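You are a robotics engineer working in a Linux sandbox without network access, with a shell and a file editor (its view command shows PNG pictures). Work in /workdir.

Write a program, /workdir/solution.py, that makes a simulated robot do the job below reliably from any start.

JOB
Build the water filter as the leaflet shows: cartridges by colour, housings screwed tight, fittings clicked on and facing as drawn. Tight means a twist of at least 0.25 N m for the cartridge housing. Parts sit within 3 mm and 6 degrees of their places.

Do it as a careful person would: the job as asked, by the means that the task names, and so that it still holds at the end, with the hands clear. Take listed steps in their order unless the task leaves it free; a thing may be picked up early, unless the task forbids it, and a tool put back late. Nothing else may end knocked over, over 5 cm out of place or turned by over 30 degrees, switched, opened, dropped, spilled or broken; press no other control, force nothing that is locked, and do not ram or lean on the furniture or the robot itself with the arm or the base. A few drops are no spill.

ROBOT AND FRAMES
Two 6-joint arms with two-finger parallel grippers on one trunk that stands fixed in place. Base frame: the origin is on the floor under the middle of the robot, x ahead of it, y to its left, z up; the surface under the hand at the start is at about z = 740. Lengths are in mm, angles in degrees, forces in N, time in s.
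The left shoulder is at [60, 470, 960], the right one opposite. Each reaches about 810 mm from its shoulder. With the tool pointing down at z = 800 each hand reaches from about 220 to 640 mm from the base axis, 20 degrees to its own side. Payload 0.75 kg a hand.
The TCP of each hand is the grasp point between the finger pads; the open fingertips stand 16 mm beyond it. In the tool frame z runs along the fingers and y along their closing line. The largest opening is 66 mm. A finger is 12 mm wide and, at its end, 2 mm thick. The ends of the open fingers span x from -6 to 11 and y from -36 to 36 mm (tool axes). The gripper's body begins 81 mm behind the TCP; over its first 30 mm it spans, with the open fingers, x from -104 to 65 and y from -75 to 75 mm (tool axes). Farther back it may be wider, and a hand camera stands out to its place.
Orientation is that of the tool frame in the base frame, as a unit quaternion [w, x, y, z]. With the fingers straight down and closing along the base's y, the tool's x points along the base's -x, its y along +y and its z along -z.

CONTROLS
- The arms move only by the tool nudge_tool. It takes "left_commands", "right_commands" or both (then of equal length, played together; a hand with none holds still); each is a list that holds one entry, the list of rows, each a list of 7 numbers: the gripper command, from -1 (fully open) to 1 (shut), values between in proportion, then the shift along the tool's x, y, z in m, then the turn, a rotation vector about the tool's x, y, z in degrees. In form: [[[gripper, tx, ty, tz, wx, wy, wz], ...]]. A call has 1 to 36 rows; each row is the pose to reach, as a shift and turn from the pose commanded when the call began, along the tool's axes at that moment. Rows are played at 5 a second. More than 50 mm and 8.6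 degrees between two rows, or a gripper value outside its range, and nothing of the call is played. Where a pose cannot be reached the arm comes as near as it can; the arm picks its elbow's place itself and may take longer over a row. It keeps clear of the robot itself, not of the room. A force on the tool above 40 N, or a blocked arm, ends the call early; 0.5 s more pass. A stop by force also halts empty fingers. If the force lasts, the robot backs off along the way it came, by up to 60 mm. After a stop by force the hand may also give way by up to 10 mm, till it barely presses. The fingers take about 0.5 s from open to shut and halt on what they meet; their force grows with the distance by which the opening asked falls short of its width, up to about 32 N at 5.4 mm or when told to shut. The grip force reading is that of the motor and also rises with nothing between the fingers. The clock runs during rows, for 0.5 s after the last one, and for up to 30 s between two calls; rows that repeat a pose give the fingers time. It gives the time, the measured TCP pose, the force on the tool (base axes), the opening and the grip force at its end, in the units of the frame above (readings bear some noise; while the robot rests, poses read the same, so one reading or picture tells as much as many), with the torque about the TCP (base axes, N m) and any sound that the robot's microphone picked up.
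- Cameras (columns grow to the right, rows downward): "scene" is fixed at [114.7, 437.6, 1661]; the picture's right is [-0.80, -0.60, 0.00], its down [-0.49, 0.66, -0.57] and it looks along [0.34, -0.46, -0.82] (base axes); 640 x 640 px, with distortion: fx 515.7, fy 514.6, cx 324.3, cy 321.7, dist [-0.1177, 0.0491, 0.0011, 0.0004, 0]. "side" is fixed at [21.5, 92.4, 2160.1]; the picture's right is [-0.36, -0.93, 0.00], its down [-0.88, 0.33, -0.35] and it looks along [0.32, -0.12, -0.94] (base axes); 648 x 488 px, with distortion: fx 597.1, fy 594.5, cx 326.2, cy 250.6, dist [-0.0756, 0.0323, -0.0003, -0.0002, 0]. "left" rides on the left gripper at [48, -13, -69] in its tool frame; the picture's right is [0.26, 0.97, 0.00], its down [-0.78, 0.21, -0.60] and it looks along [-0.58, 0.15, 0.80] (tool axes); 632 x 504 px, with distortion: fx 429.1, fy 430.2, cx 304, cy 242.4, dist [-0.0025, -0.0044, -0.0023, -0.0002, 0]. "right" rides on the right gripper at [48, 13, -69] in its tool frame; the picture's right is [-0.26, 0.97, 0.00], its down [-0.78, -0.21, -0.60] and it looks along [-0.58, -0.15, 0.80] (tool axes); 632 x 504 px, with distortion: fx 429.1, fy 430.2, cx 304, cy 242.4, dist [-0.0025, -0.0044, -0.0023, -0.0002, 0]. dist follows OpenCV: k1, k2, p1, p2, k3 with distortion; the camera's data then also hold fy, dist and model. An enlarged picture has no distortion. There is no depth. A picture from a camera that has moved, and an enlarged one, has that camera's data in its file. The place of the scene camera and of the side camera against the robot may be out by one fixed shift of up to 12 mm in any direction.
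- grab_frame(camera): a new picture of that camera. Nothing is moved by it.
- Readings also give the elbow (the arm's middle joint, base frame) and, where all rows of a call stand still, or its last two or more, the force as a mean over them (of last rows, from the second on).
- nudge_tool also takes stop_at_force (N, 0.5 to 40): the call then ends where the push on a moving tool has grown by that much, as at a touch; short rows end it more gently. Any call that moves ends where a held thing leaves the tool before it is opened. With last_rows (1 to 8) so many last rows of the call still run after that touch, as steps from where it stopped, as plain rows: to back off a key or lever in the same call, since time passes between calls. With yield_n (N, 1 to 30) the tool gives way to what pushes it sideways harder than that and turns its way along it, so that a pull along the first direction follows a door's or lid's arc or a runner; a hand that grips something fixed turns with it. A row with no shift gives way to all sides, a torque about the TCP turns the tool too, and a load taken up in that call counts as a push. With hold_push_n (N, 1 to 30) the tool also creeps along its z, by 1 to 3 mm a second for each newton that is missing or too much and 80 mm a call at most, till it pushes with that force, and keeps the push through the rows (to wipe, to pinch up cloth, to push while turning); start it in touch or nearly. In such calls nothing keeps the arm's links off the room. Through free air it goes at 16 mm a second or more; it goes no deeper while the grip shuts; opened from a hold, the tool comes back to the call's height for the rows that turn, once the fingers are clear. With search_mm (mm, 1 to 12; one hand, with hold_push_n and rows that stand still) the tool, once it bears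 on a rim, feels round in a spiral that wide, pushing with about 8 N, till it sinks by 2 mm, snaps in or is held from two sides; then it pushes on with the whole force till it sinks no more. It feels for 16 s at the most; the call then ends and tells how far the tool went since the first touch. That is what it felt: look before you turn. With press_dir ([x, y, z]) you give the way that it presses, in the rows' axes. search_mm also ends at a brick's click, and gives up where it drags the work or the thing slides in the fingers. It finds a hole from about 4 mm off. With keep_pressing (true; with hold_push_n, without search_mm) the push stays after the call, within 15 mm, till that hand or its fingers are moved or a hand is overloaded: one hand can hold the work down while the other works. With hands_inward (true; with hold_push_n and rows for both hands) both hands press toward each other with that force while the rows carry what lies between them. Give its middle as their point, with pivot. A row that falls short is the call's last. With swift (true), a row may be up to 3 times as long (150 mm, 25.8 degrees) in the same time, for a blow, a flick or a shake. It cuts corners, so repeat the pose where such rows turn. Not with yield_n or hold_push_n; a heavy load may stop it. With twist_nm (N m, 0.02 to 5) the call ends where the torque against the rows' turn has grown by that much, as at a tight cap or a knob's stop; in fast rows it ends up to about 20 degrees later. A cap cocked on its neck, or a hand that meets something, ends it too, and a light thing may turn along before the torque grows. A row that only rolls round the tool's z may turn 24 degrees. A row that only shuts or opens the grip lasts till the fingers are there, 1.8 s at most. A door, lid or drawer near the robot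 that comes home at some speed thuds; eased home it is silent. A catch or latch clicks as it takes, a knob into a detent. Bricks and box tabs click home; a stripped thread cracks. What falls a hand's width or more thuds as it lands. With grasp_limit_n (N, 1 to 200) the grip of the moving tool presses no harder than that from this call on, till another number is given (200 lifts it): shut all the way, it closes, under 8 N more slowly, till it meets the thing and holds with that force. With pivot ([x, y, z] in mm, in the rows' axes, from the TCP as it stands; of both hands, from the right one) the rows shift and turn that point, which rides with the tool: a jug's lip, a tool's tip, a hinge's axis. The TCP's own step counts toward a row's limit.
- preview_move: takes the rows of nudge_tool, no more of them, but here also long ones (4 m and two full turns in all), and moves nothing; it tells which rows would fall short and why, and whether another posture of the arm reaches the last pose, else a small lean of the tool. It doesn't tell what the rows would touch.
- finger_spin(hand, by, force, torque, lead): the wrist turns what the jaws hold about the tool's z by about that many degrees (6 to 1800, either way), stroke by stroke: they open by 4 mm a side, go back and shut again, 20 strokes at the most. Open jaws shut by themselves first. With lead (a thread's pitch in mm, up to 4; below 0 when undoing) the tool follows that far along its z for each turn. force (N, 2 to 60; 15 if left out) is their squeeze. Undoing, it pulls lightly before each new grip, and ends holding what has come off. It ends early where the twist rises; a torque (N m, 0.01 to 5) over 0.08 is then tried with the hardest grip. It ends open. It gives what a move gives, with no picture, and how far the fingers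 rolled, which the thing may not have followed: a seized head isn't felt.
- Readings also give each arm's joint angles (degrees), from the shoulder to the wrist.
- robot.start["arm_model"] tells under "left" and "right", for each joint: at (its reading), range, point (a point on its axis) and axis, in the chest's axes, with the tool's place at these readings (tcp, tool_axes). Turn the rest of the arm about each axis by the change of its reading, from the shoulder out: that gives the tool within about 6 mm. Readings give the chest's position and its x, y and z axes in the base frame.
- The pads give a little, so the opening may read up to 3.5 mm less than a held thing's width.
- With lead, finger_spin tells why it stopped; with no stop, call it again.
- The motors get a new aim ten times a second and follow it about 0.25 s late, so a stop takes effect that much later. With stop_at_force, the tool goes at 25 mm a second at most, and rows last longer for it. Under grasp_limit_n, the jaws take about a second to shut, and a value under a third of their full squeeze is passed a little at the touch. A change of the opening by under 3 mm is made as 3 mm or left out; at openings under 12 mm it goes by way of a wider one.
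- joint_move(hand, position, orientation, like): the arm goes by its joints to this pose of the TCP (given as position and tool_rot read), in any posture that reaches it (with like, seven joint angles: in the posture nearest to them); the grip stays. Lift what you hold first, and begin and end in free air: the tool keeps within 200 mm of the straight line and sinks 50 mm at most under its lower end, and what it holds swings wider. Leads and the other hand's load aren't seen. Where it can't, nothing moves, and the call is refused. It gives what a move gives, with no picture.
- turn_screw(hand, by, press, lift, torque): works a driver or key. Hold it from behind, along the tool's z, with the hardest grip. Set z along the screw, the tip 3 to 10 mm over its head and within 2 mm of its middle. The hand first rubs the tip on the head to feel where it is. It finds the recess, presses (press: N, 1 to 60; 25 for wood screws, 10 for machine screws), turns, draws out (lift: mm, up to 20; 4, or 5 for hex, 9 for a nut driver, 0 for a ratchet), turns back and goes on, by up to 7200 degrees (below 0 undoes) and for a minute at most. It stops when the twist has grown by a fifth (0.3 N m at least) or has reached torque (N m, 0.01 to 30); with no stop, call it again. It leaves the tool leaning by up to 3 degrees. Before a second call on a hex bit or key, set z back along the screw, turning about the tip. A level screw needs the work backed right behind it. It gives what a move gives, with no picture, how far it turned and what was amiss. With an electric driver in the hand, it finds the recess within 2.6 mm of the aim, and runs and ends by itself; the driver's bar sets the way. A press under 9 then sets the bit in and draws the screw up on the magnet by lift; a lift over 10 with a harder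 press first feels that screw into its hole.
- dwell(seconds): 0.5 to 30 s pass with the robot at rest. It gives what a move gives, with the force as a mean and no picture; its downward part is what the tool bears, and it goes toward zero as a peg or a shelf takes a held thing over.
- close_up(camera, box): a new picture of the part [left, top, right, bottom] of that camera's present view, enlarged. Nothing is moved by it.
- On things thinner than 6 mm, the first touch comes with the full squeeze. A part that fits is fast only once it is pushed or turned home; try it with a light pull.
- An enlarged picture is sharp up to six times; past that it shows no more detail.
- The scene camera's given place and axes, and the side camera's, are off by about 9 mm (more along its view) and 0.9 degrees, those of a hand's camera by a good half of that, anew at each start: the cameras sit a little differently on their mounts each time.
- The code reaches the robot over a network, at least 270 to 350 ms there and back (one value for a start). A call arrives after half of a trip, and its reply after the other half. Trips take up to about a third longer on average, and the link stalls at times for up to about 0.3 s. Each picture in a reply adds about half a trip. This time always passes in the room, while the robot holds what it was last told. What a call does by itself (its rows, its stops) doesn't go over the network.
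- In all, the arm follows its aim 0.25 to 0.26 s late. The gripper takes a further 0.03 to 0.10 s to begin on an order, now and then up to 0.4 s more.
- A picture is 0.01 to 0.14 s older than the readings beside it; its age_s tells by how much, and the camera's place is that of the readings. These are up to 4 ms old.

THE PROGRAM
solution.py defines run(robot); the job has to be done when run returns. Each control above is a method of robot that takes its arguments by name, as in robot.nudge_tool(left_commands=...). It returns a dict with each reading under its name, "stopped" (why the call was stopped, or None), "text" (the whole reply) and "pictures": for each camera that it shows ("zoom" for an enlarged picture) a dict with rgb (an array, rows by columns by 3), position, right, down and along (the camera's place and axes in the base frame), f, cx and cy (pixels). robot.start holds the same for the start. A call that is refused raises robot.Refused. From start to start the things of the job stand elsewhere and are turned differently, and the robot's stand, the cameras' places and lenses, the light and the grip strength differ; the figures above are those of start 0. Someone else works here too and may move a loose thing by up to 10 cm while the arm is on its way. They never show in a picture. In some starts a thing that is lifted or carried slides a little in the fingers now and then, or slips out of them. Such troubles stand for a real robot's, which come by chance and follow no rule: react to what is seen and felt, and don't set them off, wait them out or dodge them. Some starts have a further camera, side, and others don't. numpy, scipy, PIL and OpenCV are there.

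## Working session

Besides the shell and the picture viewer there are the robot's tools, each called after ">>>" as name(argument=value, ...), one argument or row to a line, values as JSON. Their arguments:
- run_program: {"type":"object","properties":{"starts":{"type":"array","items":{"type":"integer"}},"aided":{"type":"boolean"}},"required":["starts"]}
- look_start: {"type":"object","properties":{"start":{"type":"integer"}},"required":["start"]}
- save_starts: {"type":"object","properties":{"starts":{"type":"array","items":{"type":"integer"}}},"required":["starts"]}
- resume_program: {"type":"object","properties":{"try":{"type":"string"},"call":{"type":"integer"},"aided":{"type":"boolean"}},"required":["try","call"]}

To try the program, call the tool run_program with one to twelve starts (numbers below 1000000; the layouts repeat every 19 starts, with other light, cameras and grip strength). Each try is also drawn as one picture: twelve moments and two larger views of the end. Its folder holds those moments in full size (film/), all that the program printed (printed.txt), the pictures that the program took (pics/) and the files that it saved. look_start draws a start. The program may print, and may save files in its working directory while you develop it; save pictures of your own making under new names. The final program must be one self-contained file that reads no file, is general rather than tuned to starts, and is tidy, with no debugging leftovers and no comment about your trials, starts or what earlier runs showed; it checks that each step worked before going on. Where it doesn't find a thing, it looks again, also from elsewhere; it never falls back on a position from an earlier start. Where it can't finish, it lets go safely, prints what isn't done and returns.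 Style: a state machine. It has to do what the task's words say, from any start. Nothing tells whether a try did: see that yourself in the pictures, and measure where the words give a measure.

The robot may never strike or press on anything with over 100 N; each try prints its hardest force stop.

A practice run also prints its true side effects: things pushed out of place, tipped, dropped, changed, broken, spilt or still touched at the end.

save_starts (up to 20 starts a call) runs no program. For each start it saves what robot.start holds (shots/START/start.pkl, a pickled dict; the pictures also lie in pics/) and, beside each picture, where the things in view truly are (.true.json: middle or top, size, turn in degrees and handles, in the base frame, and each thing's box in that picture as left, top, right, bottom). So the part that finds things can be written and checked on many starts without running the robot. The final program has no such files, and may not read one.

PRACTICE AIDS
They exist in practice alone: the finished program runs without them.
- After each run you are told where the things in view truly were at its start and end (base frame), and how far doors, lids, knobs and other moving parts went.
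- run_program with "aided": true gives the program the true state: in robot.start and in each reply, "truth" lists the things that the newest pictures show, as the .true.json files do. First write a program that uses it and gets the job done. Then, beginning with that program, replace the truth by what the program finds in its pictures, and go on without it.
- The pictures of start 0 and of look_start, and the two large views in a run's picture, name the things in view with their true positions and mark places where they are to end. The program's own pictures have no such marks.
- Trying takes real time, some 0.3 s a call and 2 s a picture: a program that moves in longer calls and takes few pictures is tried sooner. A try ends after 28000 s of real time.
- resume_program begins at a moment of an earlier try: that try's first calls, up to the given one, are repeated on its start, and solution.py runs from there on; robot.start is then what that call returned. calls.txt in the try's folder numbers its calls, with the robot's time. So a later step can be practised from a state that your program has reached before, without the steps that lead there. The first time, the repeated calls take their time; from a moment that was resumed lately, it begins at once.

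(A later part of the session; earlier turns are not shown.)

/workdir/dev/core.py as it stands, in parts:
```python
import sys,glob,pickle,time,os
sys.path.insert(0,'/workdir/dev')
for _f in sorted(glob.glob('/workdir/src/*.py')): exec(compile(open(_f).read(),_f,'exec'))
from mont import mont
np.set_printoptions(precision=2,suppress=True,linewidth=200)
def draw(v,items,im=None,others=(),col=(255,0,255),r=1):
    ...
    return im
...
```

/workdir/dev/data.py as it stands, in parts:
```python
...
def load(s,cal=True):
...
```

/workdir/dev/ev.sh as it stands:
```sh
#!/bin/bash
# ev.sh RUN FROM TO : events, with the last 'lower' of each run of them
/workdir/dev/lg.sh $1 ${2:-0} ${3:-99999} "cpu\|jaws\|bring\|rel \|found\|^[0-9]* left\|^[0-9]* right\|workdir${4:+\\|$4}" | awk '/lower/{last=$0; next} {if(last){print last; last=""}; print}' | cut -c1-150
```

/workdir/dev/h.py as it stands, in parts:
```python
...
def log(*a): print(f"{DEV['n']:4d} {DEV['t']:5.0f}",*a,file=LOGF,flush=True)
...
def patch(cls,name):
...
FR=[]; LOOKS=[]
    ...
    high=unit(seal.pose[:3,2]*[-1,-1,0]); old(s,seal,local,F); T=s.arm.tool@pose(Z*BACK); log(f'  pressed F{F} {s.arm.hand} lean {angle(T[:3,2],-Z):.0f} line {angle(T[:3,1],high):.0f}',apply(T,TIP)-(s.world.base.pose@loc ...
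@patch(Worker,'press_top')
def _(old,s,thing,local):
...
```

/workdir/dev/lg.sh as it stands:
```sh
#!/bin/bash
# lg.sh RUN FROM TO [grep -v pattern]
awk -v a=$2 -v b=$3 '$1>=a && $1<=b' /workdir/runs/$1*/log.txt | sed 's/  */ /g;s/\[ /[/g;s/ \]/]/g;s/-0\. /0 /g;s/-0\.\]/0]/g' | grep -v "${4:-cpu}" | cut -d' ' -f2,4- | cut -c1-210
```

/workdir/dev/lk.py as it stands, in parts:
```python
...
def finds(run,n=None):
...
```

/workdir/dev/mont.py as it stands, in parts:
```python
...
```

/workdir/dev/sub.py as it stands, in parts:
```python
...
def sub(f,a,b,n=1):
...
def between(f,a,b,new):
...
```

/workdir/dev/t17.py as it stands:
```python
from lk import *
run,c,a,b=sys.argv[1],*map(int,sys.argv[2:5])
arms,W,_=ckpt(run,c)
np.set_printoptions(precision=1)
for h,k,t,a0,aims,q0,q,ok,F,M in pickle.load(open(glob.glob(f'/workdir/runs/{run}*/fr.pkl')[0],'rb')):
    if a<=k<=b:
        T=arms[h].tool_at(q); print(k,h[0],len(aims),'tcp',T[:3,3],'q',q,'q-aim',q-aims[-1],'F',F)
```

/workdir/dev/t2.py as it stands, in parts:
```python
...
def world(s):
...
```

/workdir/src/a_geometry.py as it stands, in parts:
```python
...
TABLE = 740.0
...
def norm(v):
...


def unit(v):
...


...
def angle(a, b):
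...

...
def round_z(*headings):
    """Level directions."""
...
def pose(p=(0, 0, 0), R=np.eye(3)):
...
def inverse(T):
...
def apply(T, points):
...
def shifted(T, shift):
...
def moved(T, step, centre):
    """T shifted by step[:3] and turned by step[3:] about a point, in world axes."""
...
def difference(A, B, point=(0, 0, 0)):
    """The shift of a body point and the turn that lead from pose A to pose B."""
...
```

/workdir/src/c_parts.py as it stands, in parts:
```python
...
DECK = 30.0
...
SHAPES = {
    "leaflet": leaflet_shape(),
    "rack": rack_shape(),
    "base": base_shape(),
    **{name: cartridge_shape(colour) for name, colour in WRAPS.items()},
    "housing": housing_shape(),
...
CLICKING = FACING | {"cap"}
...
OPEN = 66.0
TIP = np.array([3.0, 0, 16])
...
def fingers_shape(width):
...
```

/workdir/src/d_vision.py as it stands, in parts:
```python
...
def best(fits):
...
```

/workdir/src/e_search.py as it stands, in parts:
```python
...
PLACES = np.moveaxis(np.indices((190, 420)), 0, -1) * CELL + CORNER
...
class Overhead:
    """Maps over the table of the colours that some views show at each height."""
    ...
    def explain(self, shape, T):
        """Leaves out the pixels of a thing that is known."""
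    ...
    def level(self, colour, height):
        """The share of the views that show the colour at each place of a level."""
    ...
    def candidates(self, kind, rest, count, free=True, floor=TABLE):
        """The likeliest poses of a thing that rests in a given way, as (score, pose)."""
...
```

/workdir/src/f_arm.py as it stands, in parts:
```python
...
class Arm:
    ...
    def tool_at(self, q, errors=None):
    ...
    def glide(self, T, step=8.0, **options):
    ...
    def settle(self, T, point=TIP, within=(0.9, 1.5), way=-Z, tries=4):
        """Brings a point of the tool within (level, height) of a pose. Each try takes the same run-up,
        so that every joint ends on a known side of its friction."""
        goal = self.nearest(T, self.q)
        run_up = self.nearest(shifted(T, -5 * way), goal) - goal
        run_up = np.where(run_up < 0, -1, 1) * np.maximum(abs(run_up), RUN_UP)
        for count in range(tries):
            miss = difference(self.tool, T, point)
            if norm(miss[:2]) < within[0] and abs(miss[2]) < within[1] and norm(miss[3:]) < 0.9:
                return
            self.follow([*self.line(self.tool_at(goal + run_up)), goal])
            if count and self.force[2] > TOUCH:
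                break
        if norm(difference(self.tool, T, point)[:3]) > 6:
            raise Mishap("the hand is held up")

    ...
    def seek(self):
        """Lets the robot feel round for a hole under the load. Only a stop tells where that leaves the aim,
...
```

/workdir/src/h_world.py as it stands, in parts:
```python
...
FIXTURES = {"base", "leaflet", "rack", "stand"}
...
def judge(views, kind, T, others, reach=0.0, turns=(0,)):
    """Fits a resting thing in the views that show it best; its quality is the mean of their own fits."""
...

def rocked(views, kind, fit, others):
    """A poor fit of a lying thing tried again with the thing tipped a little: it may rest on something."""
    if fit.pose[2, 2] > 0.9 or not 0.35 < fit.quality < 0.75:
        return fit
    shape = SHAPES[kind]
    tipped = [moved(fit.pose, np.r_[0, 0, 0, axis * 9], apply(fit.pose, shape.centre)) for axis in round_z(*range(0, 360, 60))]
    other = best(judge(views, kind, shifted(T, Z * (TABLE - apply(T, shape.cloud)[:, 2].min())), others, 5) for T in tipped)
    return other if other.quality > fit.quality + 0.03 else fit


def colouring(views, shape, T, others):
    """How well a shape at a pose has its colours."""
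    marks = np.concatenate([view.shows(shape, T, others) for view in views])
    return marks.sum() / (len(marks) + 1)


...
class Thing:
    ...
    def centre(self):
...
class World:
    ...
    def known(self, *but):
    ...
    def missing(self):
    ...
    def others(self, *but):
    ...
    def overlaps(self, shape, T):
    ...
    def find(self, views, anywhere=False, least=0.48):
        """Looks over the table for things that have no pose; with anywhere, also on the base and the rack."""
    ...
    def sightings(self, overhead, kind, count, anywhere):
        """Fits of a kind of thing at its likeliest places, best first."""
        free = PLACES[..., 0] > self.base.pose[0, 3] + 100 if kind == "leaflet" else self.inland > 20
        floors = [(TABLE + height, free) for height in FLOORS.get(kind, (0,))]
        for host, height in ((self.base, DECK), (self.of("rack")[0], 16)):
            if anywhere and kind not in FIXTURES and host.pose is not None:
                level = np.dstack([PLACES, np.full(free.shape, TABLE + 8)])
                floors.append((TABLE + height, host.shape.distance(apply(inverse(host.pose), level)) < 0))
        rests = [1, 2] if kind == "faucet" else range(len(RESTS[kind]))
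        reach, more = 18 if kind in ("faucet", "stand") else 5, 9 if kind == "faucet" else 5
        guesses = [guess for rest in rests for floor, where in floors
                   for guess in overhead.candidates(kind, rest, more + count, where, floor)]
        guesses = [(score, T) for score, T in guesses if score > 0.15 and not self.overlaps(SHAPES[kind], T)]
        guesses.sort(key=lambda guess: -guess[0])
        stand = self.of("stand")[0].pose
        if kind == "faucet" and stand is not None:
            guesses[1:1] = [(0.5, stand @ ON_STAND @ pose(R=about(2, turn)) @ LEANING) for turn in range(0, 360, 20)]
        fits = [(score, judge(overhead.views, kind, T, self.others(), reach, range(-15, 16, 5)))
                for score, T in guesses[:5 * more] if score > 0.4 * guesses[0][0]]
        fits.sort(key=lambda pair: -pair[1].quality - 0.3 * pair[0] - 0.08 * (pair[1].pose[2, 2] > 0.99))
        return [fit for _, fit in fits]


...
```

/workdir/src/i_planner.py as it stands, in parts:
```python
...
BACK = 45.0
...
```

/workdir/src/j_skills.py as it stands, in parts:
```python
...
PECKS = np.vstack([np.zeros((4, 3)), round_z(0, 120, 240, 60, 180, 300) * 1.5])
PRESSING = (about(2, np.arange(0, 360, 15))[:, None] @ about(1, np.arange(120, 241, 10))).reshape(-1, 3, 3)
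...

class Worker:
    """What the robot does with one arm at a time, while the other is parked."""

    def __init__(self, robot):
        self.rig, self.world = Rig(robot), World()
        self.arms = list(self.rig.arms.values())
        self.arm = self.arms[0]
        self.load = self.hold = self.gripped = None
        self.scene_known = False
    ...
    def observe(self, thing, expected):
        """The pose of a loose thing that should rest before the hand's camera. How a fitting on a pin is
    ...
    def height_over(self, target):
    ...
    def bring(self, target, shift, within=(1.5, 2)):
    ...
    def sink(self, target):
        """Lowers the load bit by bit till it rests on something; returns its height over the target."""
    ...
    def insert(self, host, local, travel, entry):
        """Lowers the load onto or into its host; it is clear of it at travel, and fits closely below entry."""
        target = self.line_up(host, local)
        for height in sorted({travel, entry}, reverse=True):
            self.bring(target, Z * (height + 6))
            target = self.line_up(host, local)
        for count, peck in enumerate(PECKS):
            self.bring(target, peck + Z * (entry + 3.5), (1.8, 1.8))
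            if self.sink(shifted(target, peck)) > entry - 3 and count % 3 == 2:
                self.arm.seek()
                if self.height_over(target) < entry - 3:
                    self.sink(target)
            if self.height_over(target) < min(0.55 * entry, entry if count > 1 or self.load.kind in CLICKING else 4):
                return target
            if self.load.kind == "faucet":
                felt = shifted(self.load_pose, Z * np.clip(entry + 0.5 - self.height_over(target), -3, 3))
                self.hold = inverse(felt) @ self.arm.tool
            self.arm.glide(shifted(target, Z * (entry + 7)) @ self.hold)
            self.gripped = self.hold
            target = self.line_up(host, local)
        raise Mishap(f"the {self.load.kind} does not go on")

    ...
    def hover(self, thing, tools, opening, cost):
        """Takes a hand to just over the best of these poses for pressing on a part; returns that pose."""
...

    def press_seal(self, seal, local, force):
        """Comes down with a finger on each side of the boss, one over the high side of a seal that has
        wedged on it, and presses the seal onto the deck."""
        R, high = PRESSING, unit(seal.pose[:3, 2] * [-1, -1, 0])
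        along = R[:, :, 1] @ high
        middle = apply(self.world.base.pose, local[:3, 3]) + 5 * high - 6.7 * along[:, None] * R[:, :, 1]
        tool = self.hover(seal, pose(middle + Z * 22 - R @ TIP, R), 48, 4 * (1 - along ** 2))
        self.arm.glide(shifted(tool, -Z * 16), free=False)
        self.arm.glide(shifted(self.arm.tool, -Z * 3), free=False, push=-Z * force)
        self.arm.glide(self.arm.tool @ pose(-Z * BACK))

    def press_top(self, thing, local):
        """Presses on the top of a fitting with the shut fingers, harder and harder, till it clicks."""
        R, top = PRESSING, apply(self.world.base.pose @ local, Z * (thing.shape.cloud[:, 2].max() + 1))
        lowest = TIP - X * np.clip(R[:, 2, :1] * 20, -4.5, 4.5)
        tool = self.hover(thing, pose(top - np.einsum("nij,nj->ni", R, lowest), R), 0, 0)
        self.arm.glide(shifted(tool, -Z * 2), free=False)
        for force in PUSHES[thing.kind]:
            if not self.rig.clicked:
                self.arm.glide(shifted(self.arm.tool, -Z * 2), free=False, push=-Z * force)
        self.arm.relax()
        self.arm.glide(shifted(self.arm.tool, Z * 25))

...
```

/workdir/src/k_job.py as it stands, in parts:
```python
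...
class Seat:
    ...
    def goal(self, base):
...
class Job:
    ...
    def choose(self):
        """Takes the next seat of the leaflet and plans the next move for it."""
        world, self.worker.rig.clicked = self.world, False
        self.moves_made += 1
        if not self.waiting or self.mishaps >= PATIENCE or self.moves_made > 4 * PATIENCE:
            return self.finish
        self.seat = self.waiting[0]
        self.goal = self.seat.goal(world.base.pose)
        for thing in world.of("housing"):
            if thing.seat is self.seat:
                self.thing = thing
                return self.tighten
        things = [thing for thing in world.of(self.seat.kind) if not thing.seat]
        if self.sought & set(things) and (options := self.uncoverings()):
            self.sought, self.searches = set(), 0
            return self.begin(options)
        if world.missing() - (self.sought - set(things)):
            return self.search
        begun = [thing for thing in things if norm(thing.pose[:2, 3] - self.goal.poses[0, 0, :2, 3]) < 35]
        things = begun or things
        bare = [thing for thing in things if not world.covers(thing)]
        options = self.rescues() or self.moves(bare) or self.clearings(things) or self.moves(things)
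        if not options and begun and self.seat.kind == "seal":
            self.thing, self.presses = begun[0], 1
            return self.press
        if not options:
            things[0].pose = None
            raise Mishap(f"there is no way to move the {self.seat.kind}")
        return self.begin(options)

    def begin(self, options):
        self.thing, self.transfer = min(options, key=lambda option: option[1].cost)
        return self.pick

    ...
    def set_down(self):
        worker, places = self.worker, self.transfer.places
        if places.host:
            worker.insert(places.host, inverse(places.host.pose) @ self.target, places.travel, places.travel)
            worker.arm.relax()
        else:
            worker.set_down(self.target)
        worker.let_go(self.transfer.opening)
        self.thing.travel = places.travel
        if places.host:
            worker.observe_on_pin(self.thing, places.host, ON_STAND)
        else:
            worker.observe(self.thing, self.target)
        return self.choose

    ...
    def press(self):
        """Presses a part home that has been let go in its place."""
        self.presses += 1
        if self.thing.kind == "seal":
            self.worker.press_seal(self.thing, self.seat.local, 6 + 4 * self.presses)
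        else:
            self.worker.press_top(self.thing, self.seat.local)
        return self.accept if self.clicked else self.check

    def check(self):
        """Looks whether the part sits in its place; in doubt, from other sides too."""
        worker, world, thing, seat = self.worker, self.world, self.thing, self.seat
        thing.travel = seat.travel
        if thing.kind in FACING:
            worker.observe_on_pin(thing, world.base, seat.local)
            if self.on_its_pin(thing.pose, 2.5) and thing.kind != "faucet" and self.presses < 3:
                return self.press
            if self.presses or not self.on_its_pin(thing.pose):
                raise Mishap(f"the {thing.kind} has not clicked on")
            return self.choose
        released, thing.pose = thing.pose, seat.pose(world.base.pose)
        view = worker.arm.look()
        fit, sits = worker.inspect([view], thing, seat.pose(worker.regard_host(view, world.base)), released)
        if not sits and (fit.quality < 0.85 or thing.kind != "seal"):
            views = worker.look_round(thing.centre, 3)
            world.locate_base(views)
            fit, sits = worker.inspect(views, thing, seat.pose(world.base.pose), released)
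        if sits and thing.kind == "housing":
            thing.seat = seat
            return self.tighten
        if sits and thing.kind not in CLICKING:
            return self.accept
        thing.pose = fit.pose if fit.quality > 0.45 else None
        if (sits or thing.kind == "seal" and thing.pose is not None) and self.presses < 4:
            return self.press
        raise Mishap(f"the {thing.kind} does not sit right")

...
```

```bash
cd /workdir && R=runs/046_start45; Q=runs/046_start44; python3 dev/mont.py v/a.png 3 520 $Q/p0073obs_seal.jpg $Q/p0090obs_seal.jpg $R/p0086look_seal.jpg $R/p0095look_seal.jpg $R/p0101obs_seal.jpg $R/p0685obs_strainer.jpg; cd dev; python3 t17.py 046_start45 73 85 91; python3 t17.py 046_start44 86 72 77; cd ..; dev/lg.sh 046_start44 66 73 | cut -c1-200 | tail -3; dev/ev.sh 046_start45 693 706; dev/lg.sh 046_start44 712 776 "cpu\|bring\|!!" | cut -c1-100
```

```text
72 l 18 tcp [520.1 332.3 817. ] q [ 8.2 34.1 90.2 25.9 53.3 85.4] q-aim [-0.3  0.6  0.5  0.1  0.2 -0.8] F [-6.2  1.5  2. ]
74 l 6 tcp [516.6 322.9 796.3] q [ 9.6 36.2 90.9 26.4 50.5 85.9] q-aim [ 0.   0.1  1.1 -0.3  0.1  0.5] F [-6.6  1.5  2.7]
75 l 6 tcp [518.2 317.5 776.2] q [10.2 39.  90.4 27.1 48.3 85.2] q-aim [-0.3  0.2  0.7 -0.5  0.5  0.3] F [-6.6  1.5  3.1]
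76 l 6 tcp [520.5 315.6 777.4] q [10.2 39.  90.  27.6 48.2 84.9] q-aim [-0.2  0.3  0.4  0.1  0.3 -0. ] F [-5.2  2.2  7.2]
77 l 4 tcp [521.7 315.2 777.2] q [10.3 39.1 90.1 27.7 47.7 84.7] q-aim [-0.1  0.3  0.4  0.2 -0.1 -0.2] F [-0.4 -0.6  1.9]
70 TRANSFER seal left from [544. 310. 767.] tilt 0 at 1 lean 20 w 6 -> SEAT [479. -13. 789.] tilt 0 lean 20 cost 1.2
71 jaws 14 -> 14.1 [-1.4 0.4 0.]
73 observe seal q0.84 s0.59 n1 [-0.2 -0.2 -0.1 0. 0. 0.]
693 locate q0.80 s0.51 [-1.5 0.4 -0.3 0. -0.2 -0.5] moved
693 SEARCH
701 locate q0.81 s0.51 [0.8 1.2 -0.2 0.1 -0.2 0.2] moved
701 check strainer False q0.19 s0.42 [-1.2 -1. -1. 0. 0. 0]
701 find [('strainer', [374.0, -60.0, 750.0])]
701 TRANSFER strainer left from [374. -60. 750.] tilt 0 at 19 lean 35 w 19.6 -> SEAT [522. -43. 771.] tilt 0 lean 35 cost 1.7
704 observe strainer q0.90 s1.00 n1 [-0.1 -0.7 0. 0 0 0.]
716 load housing q0.74 s0.74 [0 -0.1 0.2 -0.1 0.1 0] w 50.1
716 host base q0.93 s0.24 n1 [1.1 0.2 0.4 0 0 0.]
716 rel [2.4 -0.2 109.3 0.2 -0.3 -0.2]
719 load housing q0.68/0.74 s0.67 [-0.1 0. 0 0.3 0.2 0] w 50.1
719 host base q0.87 s0.07 n1 [1.1 -0.2 -0.3 0.2 0. 0]
719 rel [-0.9 0.9 12.4 0.1 0.2 -0.1]
722 lower 5.7 F0.0 [-0.6 0.8 7.8 0.1 0.3 -0.5] F [3.5 0.3 3.2] w 50.2
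723 lower 0.2 F0.0 [-0.5 1. 7.6 0.2 0.4 -0.4] F [-11.5 -5.1 10.8] w 50.2
725 load housing q0.61/0.74 s0.68 [-0.1 -0.4 0. -0.1 0.3 0] w 50.2
725 host base q0.86 s0.07 n1 [0.2 -0.2 -0.9 0.3 0. 0.1]
725 rel [1.1 0.4 13.1 -0.3 0.1 -0.2]
727 lower 5.0 F0.0 [0.1 0.5 8.6 -0.1 0.5 -0.4] F [-10.3 -2.6 6.9] w 50.2
729 load housing q0.65/0.73 s0.71 [0. -0.2 0.3 0.5 0.1 0] w 50.2
729 host base q0.92 s0.07 n1 [1.8 0.2 -0.4 0.2 0. -0.3]
729 rel [-1.7 -1. 11.4 0.7 0.2 0.2]
733 lower 3.1 F0.0 [-0.4 -0.3 8.1 0 0.4 0.] F [-14.2 -5.8 8.5] w 50.2
735 SEEK [-3.3 2.6 1.1]
737 load housing q0.64/0.75 s0.67 [0. -0.2 -0.1 0.1 0.3 0] w 50.1
737 host base q0.91 s0.06 n1 [-1.1 0.1 -0.4 0.1 0. 0.1]
737 rel [-0.8 0.1 8.2 0.1 1. -0.1]
739 lower 4.0 F0.0 [-0.2 -0.3 8. -0.1 0.2 -0.1] F [-6.5 -3.3 5.4] w 50.1
741 load housing q0.63/0.72 s0.68 [1. -0.7 -0.4 0 -0.2 0.] w 50.1
741 host base q0.87 s0.07 n1 [-0.7 -0.5 -0.4 0.1 0. 0.2]
741 rel [-0.7 -0.9 10.1 0 0.1 -0.2]
744 lower 2.9 F0.0 [-0.9 -0.4 7.4 -0.1 0.5 -0.1] F [-14.7 -5.5 8.4] w 50.1
746 load housing q0.60/0.72 s0.68 [-0.1 0.1 -0.8 0.3 0.5 0.] w 50.1
746 host base q0.93 s0.07 n1 [-0.9 -0.6 -0.4 0.1 0. 0.2]
746 rel [-0.3 0. 11.5 0.3 0.2 0]
748 lower 5.6 F0.0 [1.6 -0.1 10.6 0.2 0. -0.2] F [3.2 -0.9 6.5] w 50.1
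749 SEEK [0.6 -2.9 -4.6]
751 load housing q0.63/0.74 s0.67 [-1. 1.3 -1.4 0.6 0.8 0.] w 49.9
751 host base q0.94 s0.06 n1 [-0.9 -0.9 -0.4 0.1 0. 0.1]
751 rel [0.1 -0.4 5.1 0.4 1.1 -1.]
754 lower 4.2 F0.0 [0.2 1.6 9.5 0. -0.1 0.1] F [-10.9 -3.3 5.4] w 49.9
756 load housing q0.74 s0.67 [-0.4 0.8 -0.3 1. 0.1 0] w 49.9
756 host base q0.55 s0.07 n1 [-3. 0.1 -0.1 0 0. -0.2]
756 rel [1.6 0.1 13.3 1.2 0.4 0.7]
758 lower 3.7 F0.0 [-0.2 -0.3 8.3 0.3 0.3 -0.3] F [-4.6 -3.6 9.] w 49.9
760 load housing q0.69/0.73 s0.69 [0 0. -0.3 0. 0 0] w 49.9
760 host base q0.93 s0.07 n1 [-0.8 -1.8 -0.2 0.1 0. -0.8]
760 rel [-0.1 1.8 14.3 0. 0 1.]
762 lower 5.2 F0.0 [1.6 0.1 7.4 -0.2 -0.1 -0.2] F [-8.6 -1.2 1.7] w 49.9
763 lower -0.3 F0.0 [1.8 -1.1 4.4 -0.1 0.3 -1.] F [0.1 -0.8 5.1] w 50.1
765 SEEK [0.2 -0.1 -0.7]
767 load housing q0.68/0.72 s0.70 [-0.3 0.6 -0.3 0.6 0.3 0] w 49.9
767 host base q0.97 s0.06 n1 [-0.3 -0.1 -0.3 0.1 0. -0.3]
767 rel [0.1 -0.4 4. 0.4 0.6 -0.1]
772 lower 6.6 F0.0 [-0.4 0.6 8.2 0. -0.2 0.1] F [-6.7 -2.4 1.9] w 49.8
773 lower 1.1 F0.0 [1. 1.1 8.2 0.3 -0.2 -0.1] F [-8.5 -3.4 6.8] w 49.8
775 load housing q0.69/0.71 s0.71 [0 0.4 -0.3 0.5 -0.1 0] w 49.8
775 host base q0.97 s0.07 n1 [-1.9 -0.8 -0.3 0.1 0.1 -0.6]
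775 rel [-0.3 0.8 13.8 0.7 0.2 0.5]
775 MISHAP mount the housing does not go on
775 RECOVERTraceback (most recent call last):
  File "/workdir/dev/t17.py", line 3, in <module>
    arms,W,_=ckpt(run,c)
             ~~~~^^^^^^^
  File "/workdir/dev/lk.py", line 9, in ckpt
    d=pickle.load(open(glob.glob(f'/workdir/runs/{run}*/c{n:04d}.pkl')[0],'rb')); arms={}
                       ~~~~~~~~~~~~~~~~~~~~~~~~~~~~~~~~~~~~~~~~~~~~~~~^^^
IndexError: list index out of range
```

View /workdir/v/a.png

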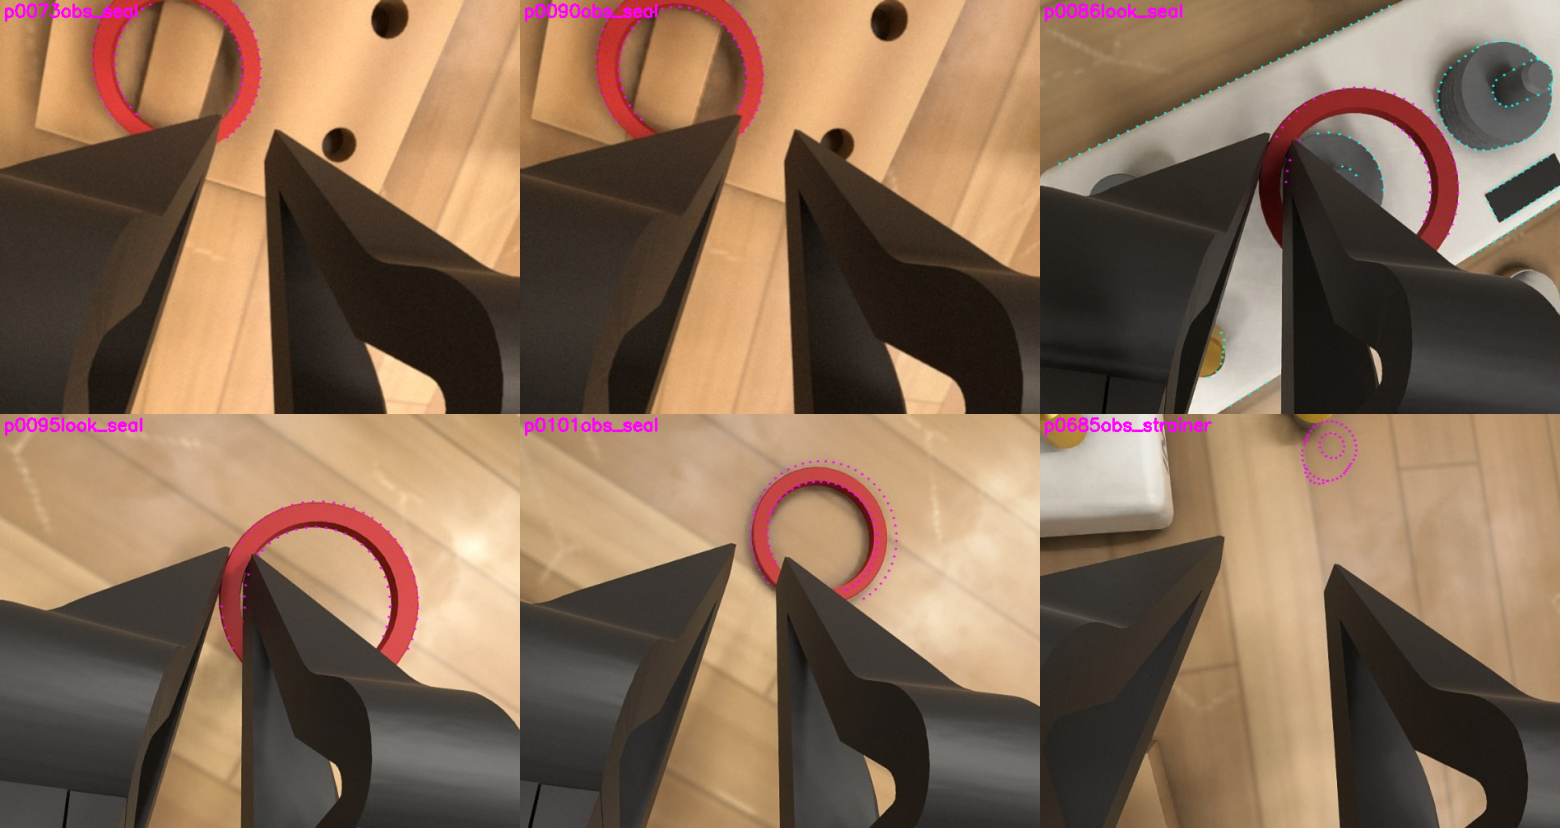

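```bash
cd /workdir/dev; ls ../runs/046_start45/c00*.pkl; C=$(ls ../runs/046_start45/c00*.pkl | head -1 | sed 's/.*c0*\([0-9]*\).pkl/\1/'); python3 t17.py 046_start45 $C 83 92; cd ..; dev/lg.sh 046_start45 70 80 | grep TRANSFER; grep -h "left the tool" -B3 runs/034_start34/log.txt runs/043_start24/log.txt | cut -c1-130; sed -n '/^class View/,$p' src/d_vision.py
```

```text
../runs/046_start45/c0072.pkl
85 l 53 tcp [501.4 -87.2 821. ] q [  54.7   63.1   39.7  -15.5   39.  -153.7] q-aim [0.  0.3 1.1 0.1 0.2 0.1] F [-6.1 10.5  1.2]
87 l 4 tcp [501.4 -87.7 808.8] q [  54.8   64.7   38.9  -16.2   38.7 -153. ] q-aim [ 0.4  1.  -0.6  0.2  1.  -0.1] F [-3.9  4.5  2.1]
88 l 7 tcp [502.  -86.5 809.1] q [  54.6   63.9   40.6  -16.2   37.2 -152.9] q-aim [ 0.2  0.2  1.1  0.2 -0.6 -0. ] F [ 0.6 -3.1  1.1]
89 l 6 tcp [505.4 -86.4 814. ] q [  54.4   64.2   39.   -15.8   38.4 -153.3] q-aim [-0.   0.5 -0.5  0.6  0.7 -0.4] F [ 1.2 -2.5  1.6]
90 l 7 tcp [501.5 -84.2 805.8] q [  54.6   63.8   41.3  -16.9   37.1 -152.4] q-aim [ 0.2  0.1  1.8 -0.5 -0.7  0.4] F [ 2.2 -3.8  0.7]
91 l 1 tcp [501.6 -84.  806.3] q [  54.6   63.8   41.1  -16.9   37.3 -152.4] q-aim [0.1 1.2 0.4 0.  0.3 0.1] F [ 1.9 -3.4 -1.5]
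92 l 4 tcp [503.1 -85.  826.5] q [  54.6   62.4   40.2  -16.3   39.3 -153.1] q-aim [ 0.1  3.4 -0.  -0.   0.6  0.2] F [ 0.3 -0.4 -3.4]
72 TRANSFER seal left from [541. 114. 767.] tilt 0 at 1 lean 40 w 6 -> SEAT [493. -111. 789.] tilt 0 lean 40 cost 5.3
 332   749   observe housing q0.85 s0.93 n1 [ 0.1 -0.1  0.4 -0.2  0.2  0.4]
 335   756   jaws 0 -> 54.8 [ 0.9 -0.3  0.3]
 337   760   load housing q0.81 s1.00 n28 [-7.1 -1.2 -7.9 -0.5  4.4 -0.1] w 56.3
 338   765    !! stopped in row 9 (right hand): the held thing left the tool; the commanded pose is now the measured one
 338   765 MISHAP carry stopped in row 9 (right hand): the held thing left the tool; the commanded pose is now the measured one
--
 682  1677   observe housing q0.66 s1.00 n11 [-0.5  0.1  0.7 -6.7 -3.8  0.3]
 685  1684   jaws 0 -> 54.6 [ 0.6 -0.  -0.3]
 687  1686   load housing q0.67/0.71 s1.00 [ 0.2  0.4 -0.5  0.  -0.   0.1] w 54.6
 688  1690    !! stopped in row 7 (right hand): the held thing left the tool; the commanded pose is now the measured one
 688  1690 MISHAP carry stopped in row 7 (right hand): the held thing left the tool; the commanded pose is now the measured one
class View:
    """A picture with the pose of its camera."""

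    def __init__(self, picture, wood=None):
        self.rgb = np.ascontiguousarray(picture["rgb"], np.uint8)
        self.size = np.array(self.rgb.shape[1::-1])
        self.focal = np.array([picture["f"], picture.get("fy", picture["f"])], float)
        self.middle = np.array([picture["cx"], picture["cy"]], float)
        self.lens = np.array(picture.get("dist", np.zeros(5)), float)
        u, _, v = np.linalg.svd(np.array([picture["right"], picture["down"], picture["along"]]).T)
        self.pose = pose(picture["position"], u @ v)
        self.screens, self.far = [], False
        self.wood = wood_tint(self.rgb, wood)

    @property
    def eye(self):
        return self.pose[:3, 3]

    def pixels(self, points):
        q = (points - self.eye) @ self.pose[:3, :3]
        x = q[..., :2] / np.maximum(q[..., 2:], 1e-2)
        if self.lens.any():
            k1, k2, p1, p2, k3 = self.lens
            r, a, b = np.minimum(dot(x, x), 2), x[..., 0], x[..., 1]
            x = x * (1 + r * (k1 + r * (k2 + r * k3)))[..., None] + np.stack(
                [2 * p1 * a * b + p2 * (r + 2 * a * a), p1 * (r + 2 * b * b) + 2 * p2 * a * b], -1)
        return x * self.focal + self.middle

    def rays(self, pixels):
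        x = (np.asarray(pixels, float) - self.middle) / self.focal
        x = cv2.undistortPoints(x.reshape(-1, 1, 2), np.eye(3), self.lens)[:, 0]
        return np.c_[x, np.ones(len(x))] @ self.pose[:3, :3].T

    def on_level(self, pixels, height):
        rays = self.rays(pixels)
        return self.eye + rays * (height - self.eye[2]) / np.minimum(rays[:, 2:], -1e-3)

    def scale(self, point):
        """Pixels for each mm at a point."""
        return self.focal[0] / max((point - self.eye) @ self.pose[:3, 2], 10)

    def inside(self, pixels, border=4):
        return ((pixels >= border) & (pixels < self.size - 1 - border)).all(-1)

    def hidden(self, points, others, grow=1.0):
        """Which points lie behind the other things, given as (shape, pose)."""
        hidden = np.zeros(len(points), bool)
        rays = unit(points - self.eye)
        for shape, T in [*others, *self.screens]:
            centre = apply(T, shape.centre) - self.eye
            near = ~hidden & (norm(np.cross(rays, centre)) < shape.size + 3)
            if near.any():
                into = inverse(T)
                start = points[near] - rays[near] * (grow + 1.5)
                hidden[near] = shape.hides(apply(into, start), apply(into, self.eye), grow)
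        return hidden

    def sample(self, pixels):
        pixels = pixels.astype(np.float32)
        return cv2.remap(self.rgb, pixels[..., 0], pixels[..., 1], cv2.INTER_LINEAR,
                         borderMode=cv2.BORDER_REPLICATE).astype(np.float32)

    def tints(self, rgb):
        """The tints of pixels; an overexposed one is taken to lie between wood and white."""
        u, v, level = np.moveaxis(tint(rgb) - self.wood, -1, 0)
        v = np.where(rgb[..., 1] > BURNT, np.minimum(v, 0.3), v)
        return np.stack([np.where(rgb[..., 0] > BURNT, np.maximum(u, np.minimum(-0.7 * v, 0)), u), v, level], -1)

    def likeness(self, rgb, colour):
        """How well pixels match a colour, in the light or in the shade; chrome may mirror anything."""
        tints = self.tints(rgb)
        match = np.maximum(likeness(tints, colour), 0.9 * likeness(tints + np.float32(Z * 0.6), colour))
        return np.maximum(match, 0.6 * (colour == COLOURS.index("chrome")))

    def shows(self, shape, T, others):
        """How well each mark of a shape that is in sight has its colour."""
        marks = shape.marks[~shape.hides(shape.marks[:, :3], apply(inverse(T), self.eye), -3.5)]
        points = apply(T, marks[:, :3])
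        pixels = self.pixels(points)
        match = self.likeness(self.sample(pixels[None])[0], marks[:, 3].astype(int))
        return match[self.inside(pixels) & ~self.hidden(points, others)]


class Outline:
    """The edge samples of a shape at a pose that a view should show."""

    def __init__(self, view, shape, T, others=()):
        points, along, outward, colours, shown = shape.edges(apply(inverse(T), view.eye))
        index = np.flatnonzero(shown)
        self.whole = max(len(index), 1)
        points = apply(T, points[index])
        pixels = view.pixels(points)
        keep = view.inside(pixels)
        keep[keep] = ~view.hidden(points[keep], others)
        self.index = index[keep]
        self.points, self.pixels, self.colours = points[keep], pixels[keep], colours[self.index]
        along, outward = (view.pixels(self.points + 0.05 * v[self.index] @ T[:3, :3].T) - self.pixels
                          for v in (along, outward))
        normals = unit(np.c_[along[:, 1], -along[:, 0]])
        self.normals = normals * np.where(dot(outward, normals) < 0, -1, 1)[:, None]
        self.view = view

    def __len__(self):
        return len(self.index)

    def measure(self, reach, depth):
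        """Offset along each normal to the likeliest edge within reach, its contrast, and how well
        the colour fits at that depth within it."""
        steps = np.arange(-reach - depth, reach + 3, dtype=float)
        line = self.pixels[:, None] + self.normals[:, None] * steps[:, None]
        along = self.normals[:, None, ::-1] * [1.5, -1.5]
        profile = sum(self.view.sample(line + k * along) for k in (-1, 0, 1)) / 3
        colour = self.view.likeness(profile[:, :2 * reach + 1], self.colours[:, None])
        profile, steps = profile[:, depth - 2:], steps[depth:-2]
        slope = norm(profile[:, 2:] - profile[:, :-2]) * 160 / (profile[:, 1:-1].mean(2) + 40)
        before, here, after = slope[:, :-2], slope[:, 1:-1], slope[:, 2:]
        peaks = here * (here >= after) * (here > before)
        best = (np.sqrt(np.minimum(peaks, 60)) * (0.4 + colour) * np.exp(-(steps / reach) ** 2)).argmax(1)
        pick = np.arange(len(best)), best
        bend = np.minimum(before[pick] - 2 * here[pick] + after[pick], -1e-6)
        return steps[best] + np.clip((before[pick] - after[pick]) / (2 * bend), -1, 1), peaks[pick], colour[pick]

    def gradient(self, centre):
        """Pixels along each normal for each mm and degree that the shape moves; from afar, distance doesn't show."""
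        base = self.pixels
        shift = np.stack([dot(self.view.pixels(self.points + 0.01 * e) - base, self.normals) / 0.01
                          for e in np.eye(3)], 1)
        ray = unit(centre - self.view.eye) * self.view.far
        return np.hstack([shift - np.outer(shift @ ray, ray), np.radians(np.cross(self.points - centre, shift))])


class Fit:
    """A fitted pose, the share of edges that agree with it, and its information matrix."""

    def __init__(self, T, quality=0.0, seen=0.0, information=np.zeros((6, 6))):
        self.pose, self.quality, self.seen, self.information = T, quality, seen, information


def fit_pose(views, shape, T, stiffness, others=(), reach=4.0, anchor=None, rounds=8, pivot=None):
    """Moves a shape onto the edges in the views; stiffness ties it, about a pivot, to the anchor pose.
    The outline may also swell a little, so that its size is not taken for its distance."""
    anchor, pivot = T if anchor is None else anchor, shape.centre if pivot is None else pivot
    stiffness = np.diag(np.r_[stiffness, 16] + 1e-3)
    fit = Fit(T)
    for share in np.minimum(np.geomspace(1.4, 0.15, rounds), 1):
        centre = apply(T, pivot)
        rows, whole = [], 0
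        for view in views:
            outline = Outline(view, shape, T, others)
            whole += outline.whole
            if len(outline):
                scale = view.scale(apply(T, shape.centre))
                span = int(np.clip(reach * share * scale, 3, 30))
                fine = max(1.0, 0.3 * scale)
                sizes = np.tile([scale, max(span / 4, 0.8 * fine), fine], (len(outline), 1))
                rows.append(np.c_[outline.gradient(centre), sizes, *outline.measure(span, int(2.5 + 0.6 * scale))])
        if sum(map(len, rows)) < 10:
            return Fit(T)
        rows = np.vstack(rows)
        J, (spread, fine, offset, contrast, colour) = rows[:, :7], rows[:, 7:].T
        pull = stiffness @ np.r_[difference(T, anchor, pivot), 0]
        step = np.zeros(7)
        for _ in range(4):
            weight = np.minimum(contrast / 20, 1) * (0.3 + 0.7 * colour) / 4 / (spread ** 2 + (offset - J @ step) ** 2)
            information = J.T @ (J * weight[:, None])
            step = np.linalg.solve(information + stiffness, J.T @ (weight * offset) + pull)
        T = moved(T, step[:6], centre)
        agree = (abs(offset - J @ step) < 1.2 * fine) & (contrast > 6)
        fit = Fit(T, (agree * (0.4 + 0.6 * colour)).mean(), len(rows) / whole, information[:6, :6])
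    return fit


def best(fits):
    return max(fits, key=lambda fit: fit.quality)
```

```bash
cd /workdir/dev && cat sub.py && cat > e1.py <<'EOF'
from sub import *
between('h_world.py','def rocked(','def colouring(','''def tipped(views, kind, T, others, tilt, floor):
    """The best fit of a thing that is tipped from a pose, because one side of it rests on something."""
    shape = SHAPES[kind]
    poses = [moved(T, np.r_[0, 0, 0, axis * tilt], apply(T, shape.centre)) for axis in round_z(*range(0, 360, 60))]
    return best(judge(views, kind, shifted(P, Z * (floor - shape.bottom(P))), others, tilt / 2) for P in poses)


def rocked(views, kind, fit, others):
    """A poor fit of a lying thing tried again with the thing tipped a little."""
    if fit.pose[2, 2] > 0.9 or not 0.35 < fit.quality < 0.75:
        return fit
    other = tipped(views, kind, fit.pose, others, 9, TABLE)
    return other if other.quality > fit.quality + 0.03 else fit


''')
sub('h_world.py','''        fits.sort(key=lambda pair: -pair[1].quality''','''        if anywhere and kind not in FIXTURES and all(fit.quality < 0.7 for _, fit in fits):
            leaning = [(score, tipped(overhead.views, kind, T, self.others(), 22, SHAPES[kind].bottom(T)))
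                       for score, T in guesses[:4]]
            fits += [(score, fit) for score, fit in leaning if fit.quality > 0.62 and fit.seen > 1]
        fits.sort(key=lambda pair: -pair[1].quality''')
EOF
grep -n "def finish" -B3 -A32 ../src/b_shapes.py; grep -n "cloud)\[:, 2\].min()" ../src/*.py | cut -c1-170
```

```text
import os
def path(f): return f if f.startswith('/') else '/workdir/'+f if '/' in f else '/workdir/src/'+f
def sub(f,a,b,n=1):
    f=path(f); s=open(f).read(); assert a in s,(f,a); assert n!=1 or s.count(a)==1,(f,a,s.count(a)); open(f,'w').write(s.replace(a,b))
def between(f,a,b,new):
    f=path(f); s=open(f).read(); assert s.count(a)==1,(a,s.count(a)); i=s.index(a); j=s.index(b,i+1) if b else len(s); open(f,'w').write(s[:i]+new+s[j:])
198-        self.solids.append(Hull.box(xs, ys, zs))
199-        return self
200-
201:    def finish(self):
202-        self.rims = np.concatenate(self._rims or [np.zeros((0, 6, 3))]).transpose(1, 0, 2)
203-        self.limbs = np.concatenate(self._limbs or [np.zeros((0, 5, 3))]).transpose(1, 0, 2)
204-        self.marks = np.concatenate(self._marks or [np.zeros((0, 4))])
205-        self.cloud = np.vstack([solid.points for solid in self.solids])
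206-        self.centre = (self.cloud.min(0) + self.cloud.max(0)) / 2
207-        self.size = norm(self.cloud - self.centre).max()
208-        return self
209-
210-    def distance(self, points):
211-        return np.min([solid.distance(points) for solid in self.solids], 0)
212-
213-    def crossing(self, points, eye, grow):
214-        return np.max([solid.crossing(points, eye, grow) for solid in self.solids], 0)
215-
216-    def hides(self, points, eye, grow):
217-        return self.crossing(points, eye, grow) > 0
218-
219-    def edges(self, eye):
220-        """All edge samples: place, tangent, outward, colour, and whether the eye sees them."""
221-        points, along, first, second, outward, flags = self.rims
222-        front = [dot(eye - points, face) > 0 for face in (first, second)]
223-        shown = ((front[0] != front[1]) & (flags[:, 2] > 0)) | (front[0] & front[1] & (flags[:, 1] > 0))
224-        middle, axis, facing, data, colour = self.limbs
225-        radius, slope, side = data.T[..., None]
226-        level = dot(eye - middle, axis)[:, None]
227-        toward = eye - middle - axis * level
228-        flat = np.sqrt(1 - slope ** 2)
229-        cosine = (radius - slope * level / flat) / (norm(toward)[:, None] + 1e-9)
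230-        sine = np.sqrt(np.maximum(1 - cosine ** 2, 0))
231-        out = unit(toward) * cosine + np.cross(axis, unit(toward)) * sine * side
232-        points = np.vstack([points, middle + out * radius])
233-        shown = np.r_[shown, (sine[:, 0] > 0) & (dot(out, facing) >= 0)]
../src/c_parts.py:123:    low = apply(T, SHAPES[kind].cloud)[:, 2].min()
../src/h_world.py:40:    other = best(judge(views, kind, shifted(T, Z * (TABLE - apply(T, shape.cloud)[:, 2].min())), others, 5) for T in tipped)
../src/j_skills.py:109:            floor = np.r_[apply(expected, thing.shape.centre)[:2], apply(expected, thing.shape.cloud)[:, 2].min()]
../src/j_skills.py:319:        lowest = apply(target @ self.hold, fingers_shape(6).cloud)[:, 2].min()
```

```bash
cd /workdir/dev && sed -i 's/shifted(P, Z \* (floor - shape.bottom(P)))/shape.lowered(P, floor)/' e1.py && cat >> e1.py <<'EOF'
sub('b_shapes.py','''    def distance(self, points):
        return np.min([solid''','''    def bottom(self, T):
        return apply(T, self.cloud)[:, 2].min()

    def lowered(self, T, floor):
        """Pose T shifted up or down till the shape rests on a level."""
        return shifted(T, Z * (floor - self.bottom(T)))

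    def distance(self, points):
        return np.min([solid''')
sub('j_skills.py',"apply(expected, thing.shape.cloud)[:, 2].min()]","thing.shape.bottom(expected)]")
sub('j_skills.py',"lowest = apply(target @ self.hold, fingers_shape(6).cloud)[:, 2].min()","lowest = fingers_shape(6).bottom(target @ self.hold)")
sub('k_job.py',"worker.observe(self.thing, self.target)","worker.observe(self.thing, self.thing.shape.lowered(self.target, TABLE))")
# settle
sub('f_arm.py','''        for count in range(tries):
            miss = difference(self.tool, T, point)
            if norm(miss[:2]) < within[0] and abs(miss[2]) < within[1] and norm(miss[3:]) < 0.9:
                return
''','''        for count in range(tries + 4):
            miss = difference(self.tool, T, point)
            if norm(miss[:2]) < within[0] and abs(miss[2]) < within[1] and norm(miss[3:]) < 0.9:
                return
            if count >= tries and norm(miss[:3]) < 3.5:
                return
''')
# insert
between('j_skills.py','        for count, peck in enumerate(PECKS):','            if self.load.kind == "faucet":\n                felt','''        rests = []
        for count, peck in enumerate(PECKS):
            self.bring(target, peck + Z * (entry + 3.5), (1.8, 1.8))
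            if self.sink(shifted(target, peck)) > entry - 3 and count % 3 == 2:
                self.arm.seek()
                if self.height_over(target) < entry - 3:
                    self.sink(target)
            error = np.clip(np.median(rests or [0]) - entry, 0, 2.5)
            rests.append(self.height_over(target))
            if rests[-1] - error < min(0.55 * entry, entry if count > 1 or self.load.kind in CLICKING else 4):
                return target
''')
sub('j_skills.py','''    def press_seal(self''','''    def centre_seal(self, seal, local):
        """Pushes the low side of a seal that is perched on its boss against that, with one of the open fingers."""
        middle = apply(self.world.base.pose, local[:3, 3])
        offset = (seal.pose[:3, 3] - middle) * [1, 1, 0]
        out = unit(offset)
        tool = self.hover(seal, tips_at(middle + offset - 2 * out + Z * 2.5), OPEN, 8 - 8 * (PRESSING[:, :, 1] @ out) ** 2)
        self.arm.settle(tool, within=(1.5, 1.2))
        self.arm.settle(shifted(tool, -offset - 4.5 * out), within=(1.2, 1.5), way=-out, tries=2)
        self.arm.glide(shifted(self.arm.tool, 3 * out), free=False)
        self.arm.glide(self.arm.tool @ pose(-Z * BACK))

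    def press_seal(self''')
sub('j_skills.py','''        R, top = PRESSING, apply(self.world.base.pose @ local, Z * (thing.shape.cloud[:, 2].max() + 1))
        lowest = TIP - X * np.clip(R[:, 2, :1] * 20, -4.5, 4.5)
        tool = self.hover(thing, pose(top - np.einsum("nij,nj->ni", R, lowest), R), 0, 0)
''','''        top = apply(self.world.base.pose @ local, Z * (thing.shape.cloud[:, 2].max() + 1))
        tool = self.hover(thing, tips_at(top), 0, 0)
''')
sub('j_skills.py','''class Worker:''','''def tips_at(point):
    """Tool poses for pressing whose lowest edges are level with a point, on either side of it."""
    lowest = TIP - X * np.clip(PRESSING[:, 2, :1] * 20, -4.5, 4.5)
    return pose(point - np.einsum("nij,nj->ni", PRESSING, lowest), PRESSING)


class Worker:''')
sub('k_job.py','''        begun = [thing for thing in things if norm(thing.pose[:2, 3] - self.goal.poses[0, 0, :2, 3]) < 35]
        things = begun or things
''','''        begun = [thing for thing in things if self.off_seat(thing) < 35]
        if begun and self.pressable(begun[0]):
            self.thing = begun[0]
            return self.press
        things = begun or things
''')
sub('k_job.py','''    def begin(self, options):''','''    def off_seat(self, thing):
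        return norm(thing.pose[:2, 3] - self.seat.pose(self.world.base.pose)[:2, 3])

    def pressable(self, thing):
        """Whether this is a seal that has caught on its boss, and may yet be pressed down round it."""
        return thing.kind == "seal" and thing.pose is not None and self.off_seat(thing) < 11.5 and self.presses < 5

    def begin(self, options):''')
sub('k_job.py','''        if self.thing.kind == "seal":
            self.worker.press_seal(self.thing, self.seat.local, 6 + 4 * self.presses)
        else:
            self.worker.press_top(self.thing, self.seat.local)
''','''        if self.thing.kind != "seal":
            self.worker.press_top(self.thing, self.seat.local)
        elif self.off_seat(self.thing) > 1.7 and (self.presses % 2 or self.off_seat(self.thing) > 3.5):
            self.worker.centre_seal(self.thing, self.seat.local)
        else:
            self.worker.press_seal(self.thing, self.seat.local, 7 + 3 * self.presses)
''')
sub('k_job.py','''        if (sits or thing.kind == "seal" and thing.pose is not None) and self.presses < 4:''','''        if sits and self.presses < 4 or self.pressable(thing):''')
sub('dev/h.py','''@patch(Worker,'press_top')''','''@patch(Worker,'centre_seal')
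def _(old,s,seal,local):
    M=(s.world.base.pose@local)[:3,3]; out=unit((seal.pose[:3,3]-M)*[1,1,0]); old(s,seal,local); T=s.arm.tool_at(FR[-3][6]); log(f'  centred {s.arm.hand} lean {angle(T[:3,2],-Z):.0f} line {angle(T[:3,1],out):.0f} finger r {33+(apply(T,TIP)-M)@out:.1f}',apply(T,TIP)-M,FR[-3][8])
@patch(Worker,'press_top')''')
EOF
python3 e1.py && sed -n 118,126p ../src/c_parts.py && cat > t32.py <<'EOF'
from lk import *
for n in map(int,sys.argv[2:]):
    views,W,args=finds(sys.argv[1],n); miss=list(W.missing()); t=time.time(); W.find(views,*args)
    print(n,len(views),args,[(m.kind,None if m.pose is None else (m.centre.round(1),angle(m.pose[:3,2],Z).round(),round(judge(views,m.kind,m.pose,W.others(m)).quality,2))) for m in miss],round(time.time()-t))
EOF
python3 t32.py 046_start42 192 254 307 368
```

```text
def resting(kind, tilt=0.0, roll=0.0, height=0.0):
    """The pose, over the origin, of a thing that rests tipped so far on a top of that height."""
    T = pose(R=about(1, tilt) @ about(2, roll))
    low = apply(T, SHAPES[kind].cloud)[:, 2].min()
    return shifted(T, np.r_[-apply(T, SHAPES[kind].centre)[:2], height - low])


192 4 (True, 0.62) [('seal', None)] 1
254 28 (True, 0.48) [('seal', None)] 2
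307 4 (True, 0.62) [('seal', None)] 0
368 28 (True, 0.48) [('seal', None)] 2
```

```bash
cd /workdir/dev && python3 - <<'EOF'
from sub import *
sub('c_parts.py','''    low = apply(T, SHAPES[kind].cloud)[:, 2].min()
    return shifted(T, np.r_[-apply(T, SHAPES[kind].centre)[:2], height - low])''','''    return SHAPES[kind].lowered(shifted(T, -apply(T, SHAPES[kind].centre)), height)''')
EOF
cat > t33.py <<'EOF'
from lk import *
for n in (192,254):
    views,W,args=finds('046_start42',n)
    o=Overhead(views)
    for t in W.known():
        if t.kind not in ('rack','base'): o.explain(t.shape,t.pose)
    level = np.dstack([PLACES, np.full(PLACES.shape[:2], TABLE + 8)]); where=W.base.shape.distance(apply(inverse(W.base.pose), level)) < 0
    for floor in (TABLE+DECK,TABLE+DECK+12):
        for sc,T in o.candidates('seal',0,3,where,floor):
            f=tipped(views,'seal',T,W.others(),22,TABLE+DECK)
            print(n,floor,round(sc,2),T[:3,3],W.overlaps(SHAPES['seal'],T),round(f.quality,2),round(f.seen,2),f.pose[:3,3],angle(f.pose[:3,2],Z).round(),W.overlaps(SHAPES['seal'],f.pose))
EOF
python3 t33.py
```

```text
192 770.0 0.19 [503.81 -84.   770.  ] True 0.95 3.32 [496.57 -99.32 780.9 ] 23.0 False
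192 770.0 0.17 [535.81 -72.   770.  ] False 0.19 1.95 [527.14 -66.61 775.04] 24.0 True
192 770.0 0.15 [ 471.81 -124.    770.  ] True 0.34 3.07 [ 487.49 -108.12  780.5 ] 25.0 False
192 782.0 0.31 [499.81 -92.   782.  ] False 0.95 3.32 [496.57 -99.32 780.9 ] 23.0 False
192 782.0 0.17 [ 463.81 -124.    782.  ] False 0.16 3.39 [ 456.61 -119.01  780.05] 26.0 False
192 782.0 0.15 [519.81 -68.   782.  ] False 0.14 0.8 [526.82 -71.23 776.83] 22.0 False
254 770.0 0.2 [503.81 -84.   770.  ] True 0.94 3.28 [495.93 -99.17 780.66] 23.0 False
254 770.0 0.18 [535.81 -72.   770.  ] False 0.14 2.55 [529.01 -65.44 780.05] 22.0 False
254 770.0 0.16 [495.81 -52.   770.  ] False 0.12 0.73 [505.58 -53.99 781.1 ] 25.0 False
254 782.0 0.28 [499.81 -92.   782.  ] False 0.93 3.28 [495.92 -99.19 780.67] 23.0 False
254 782.0 0.17 [ 463.81 -124.    782.  ] False 0.16 3.66 [ 454.82 -116.93  780.85] 23.0 False
254 782.0 0.16 [519.81 -68.   782.  ] False 0.14 0.78 [520.38 -60.51 778.64] 26.0 False
```

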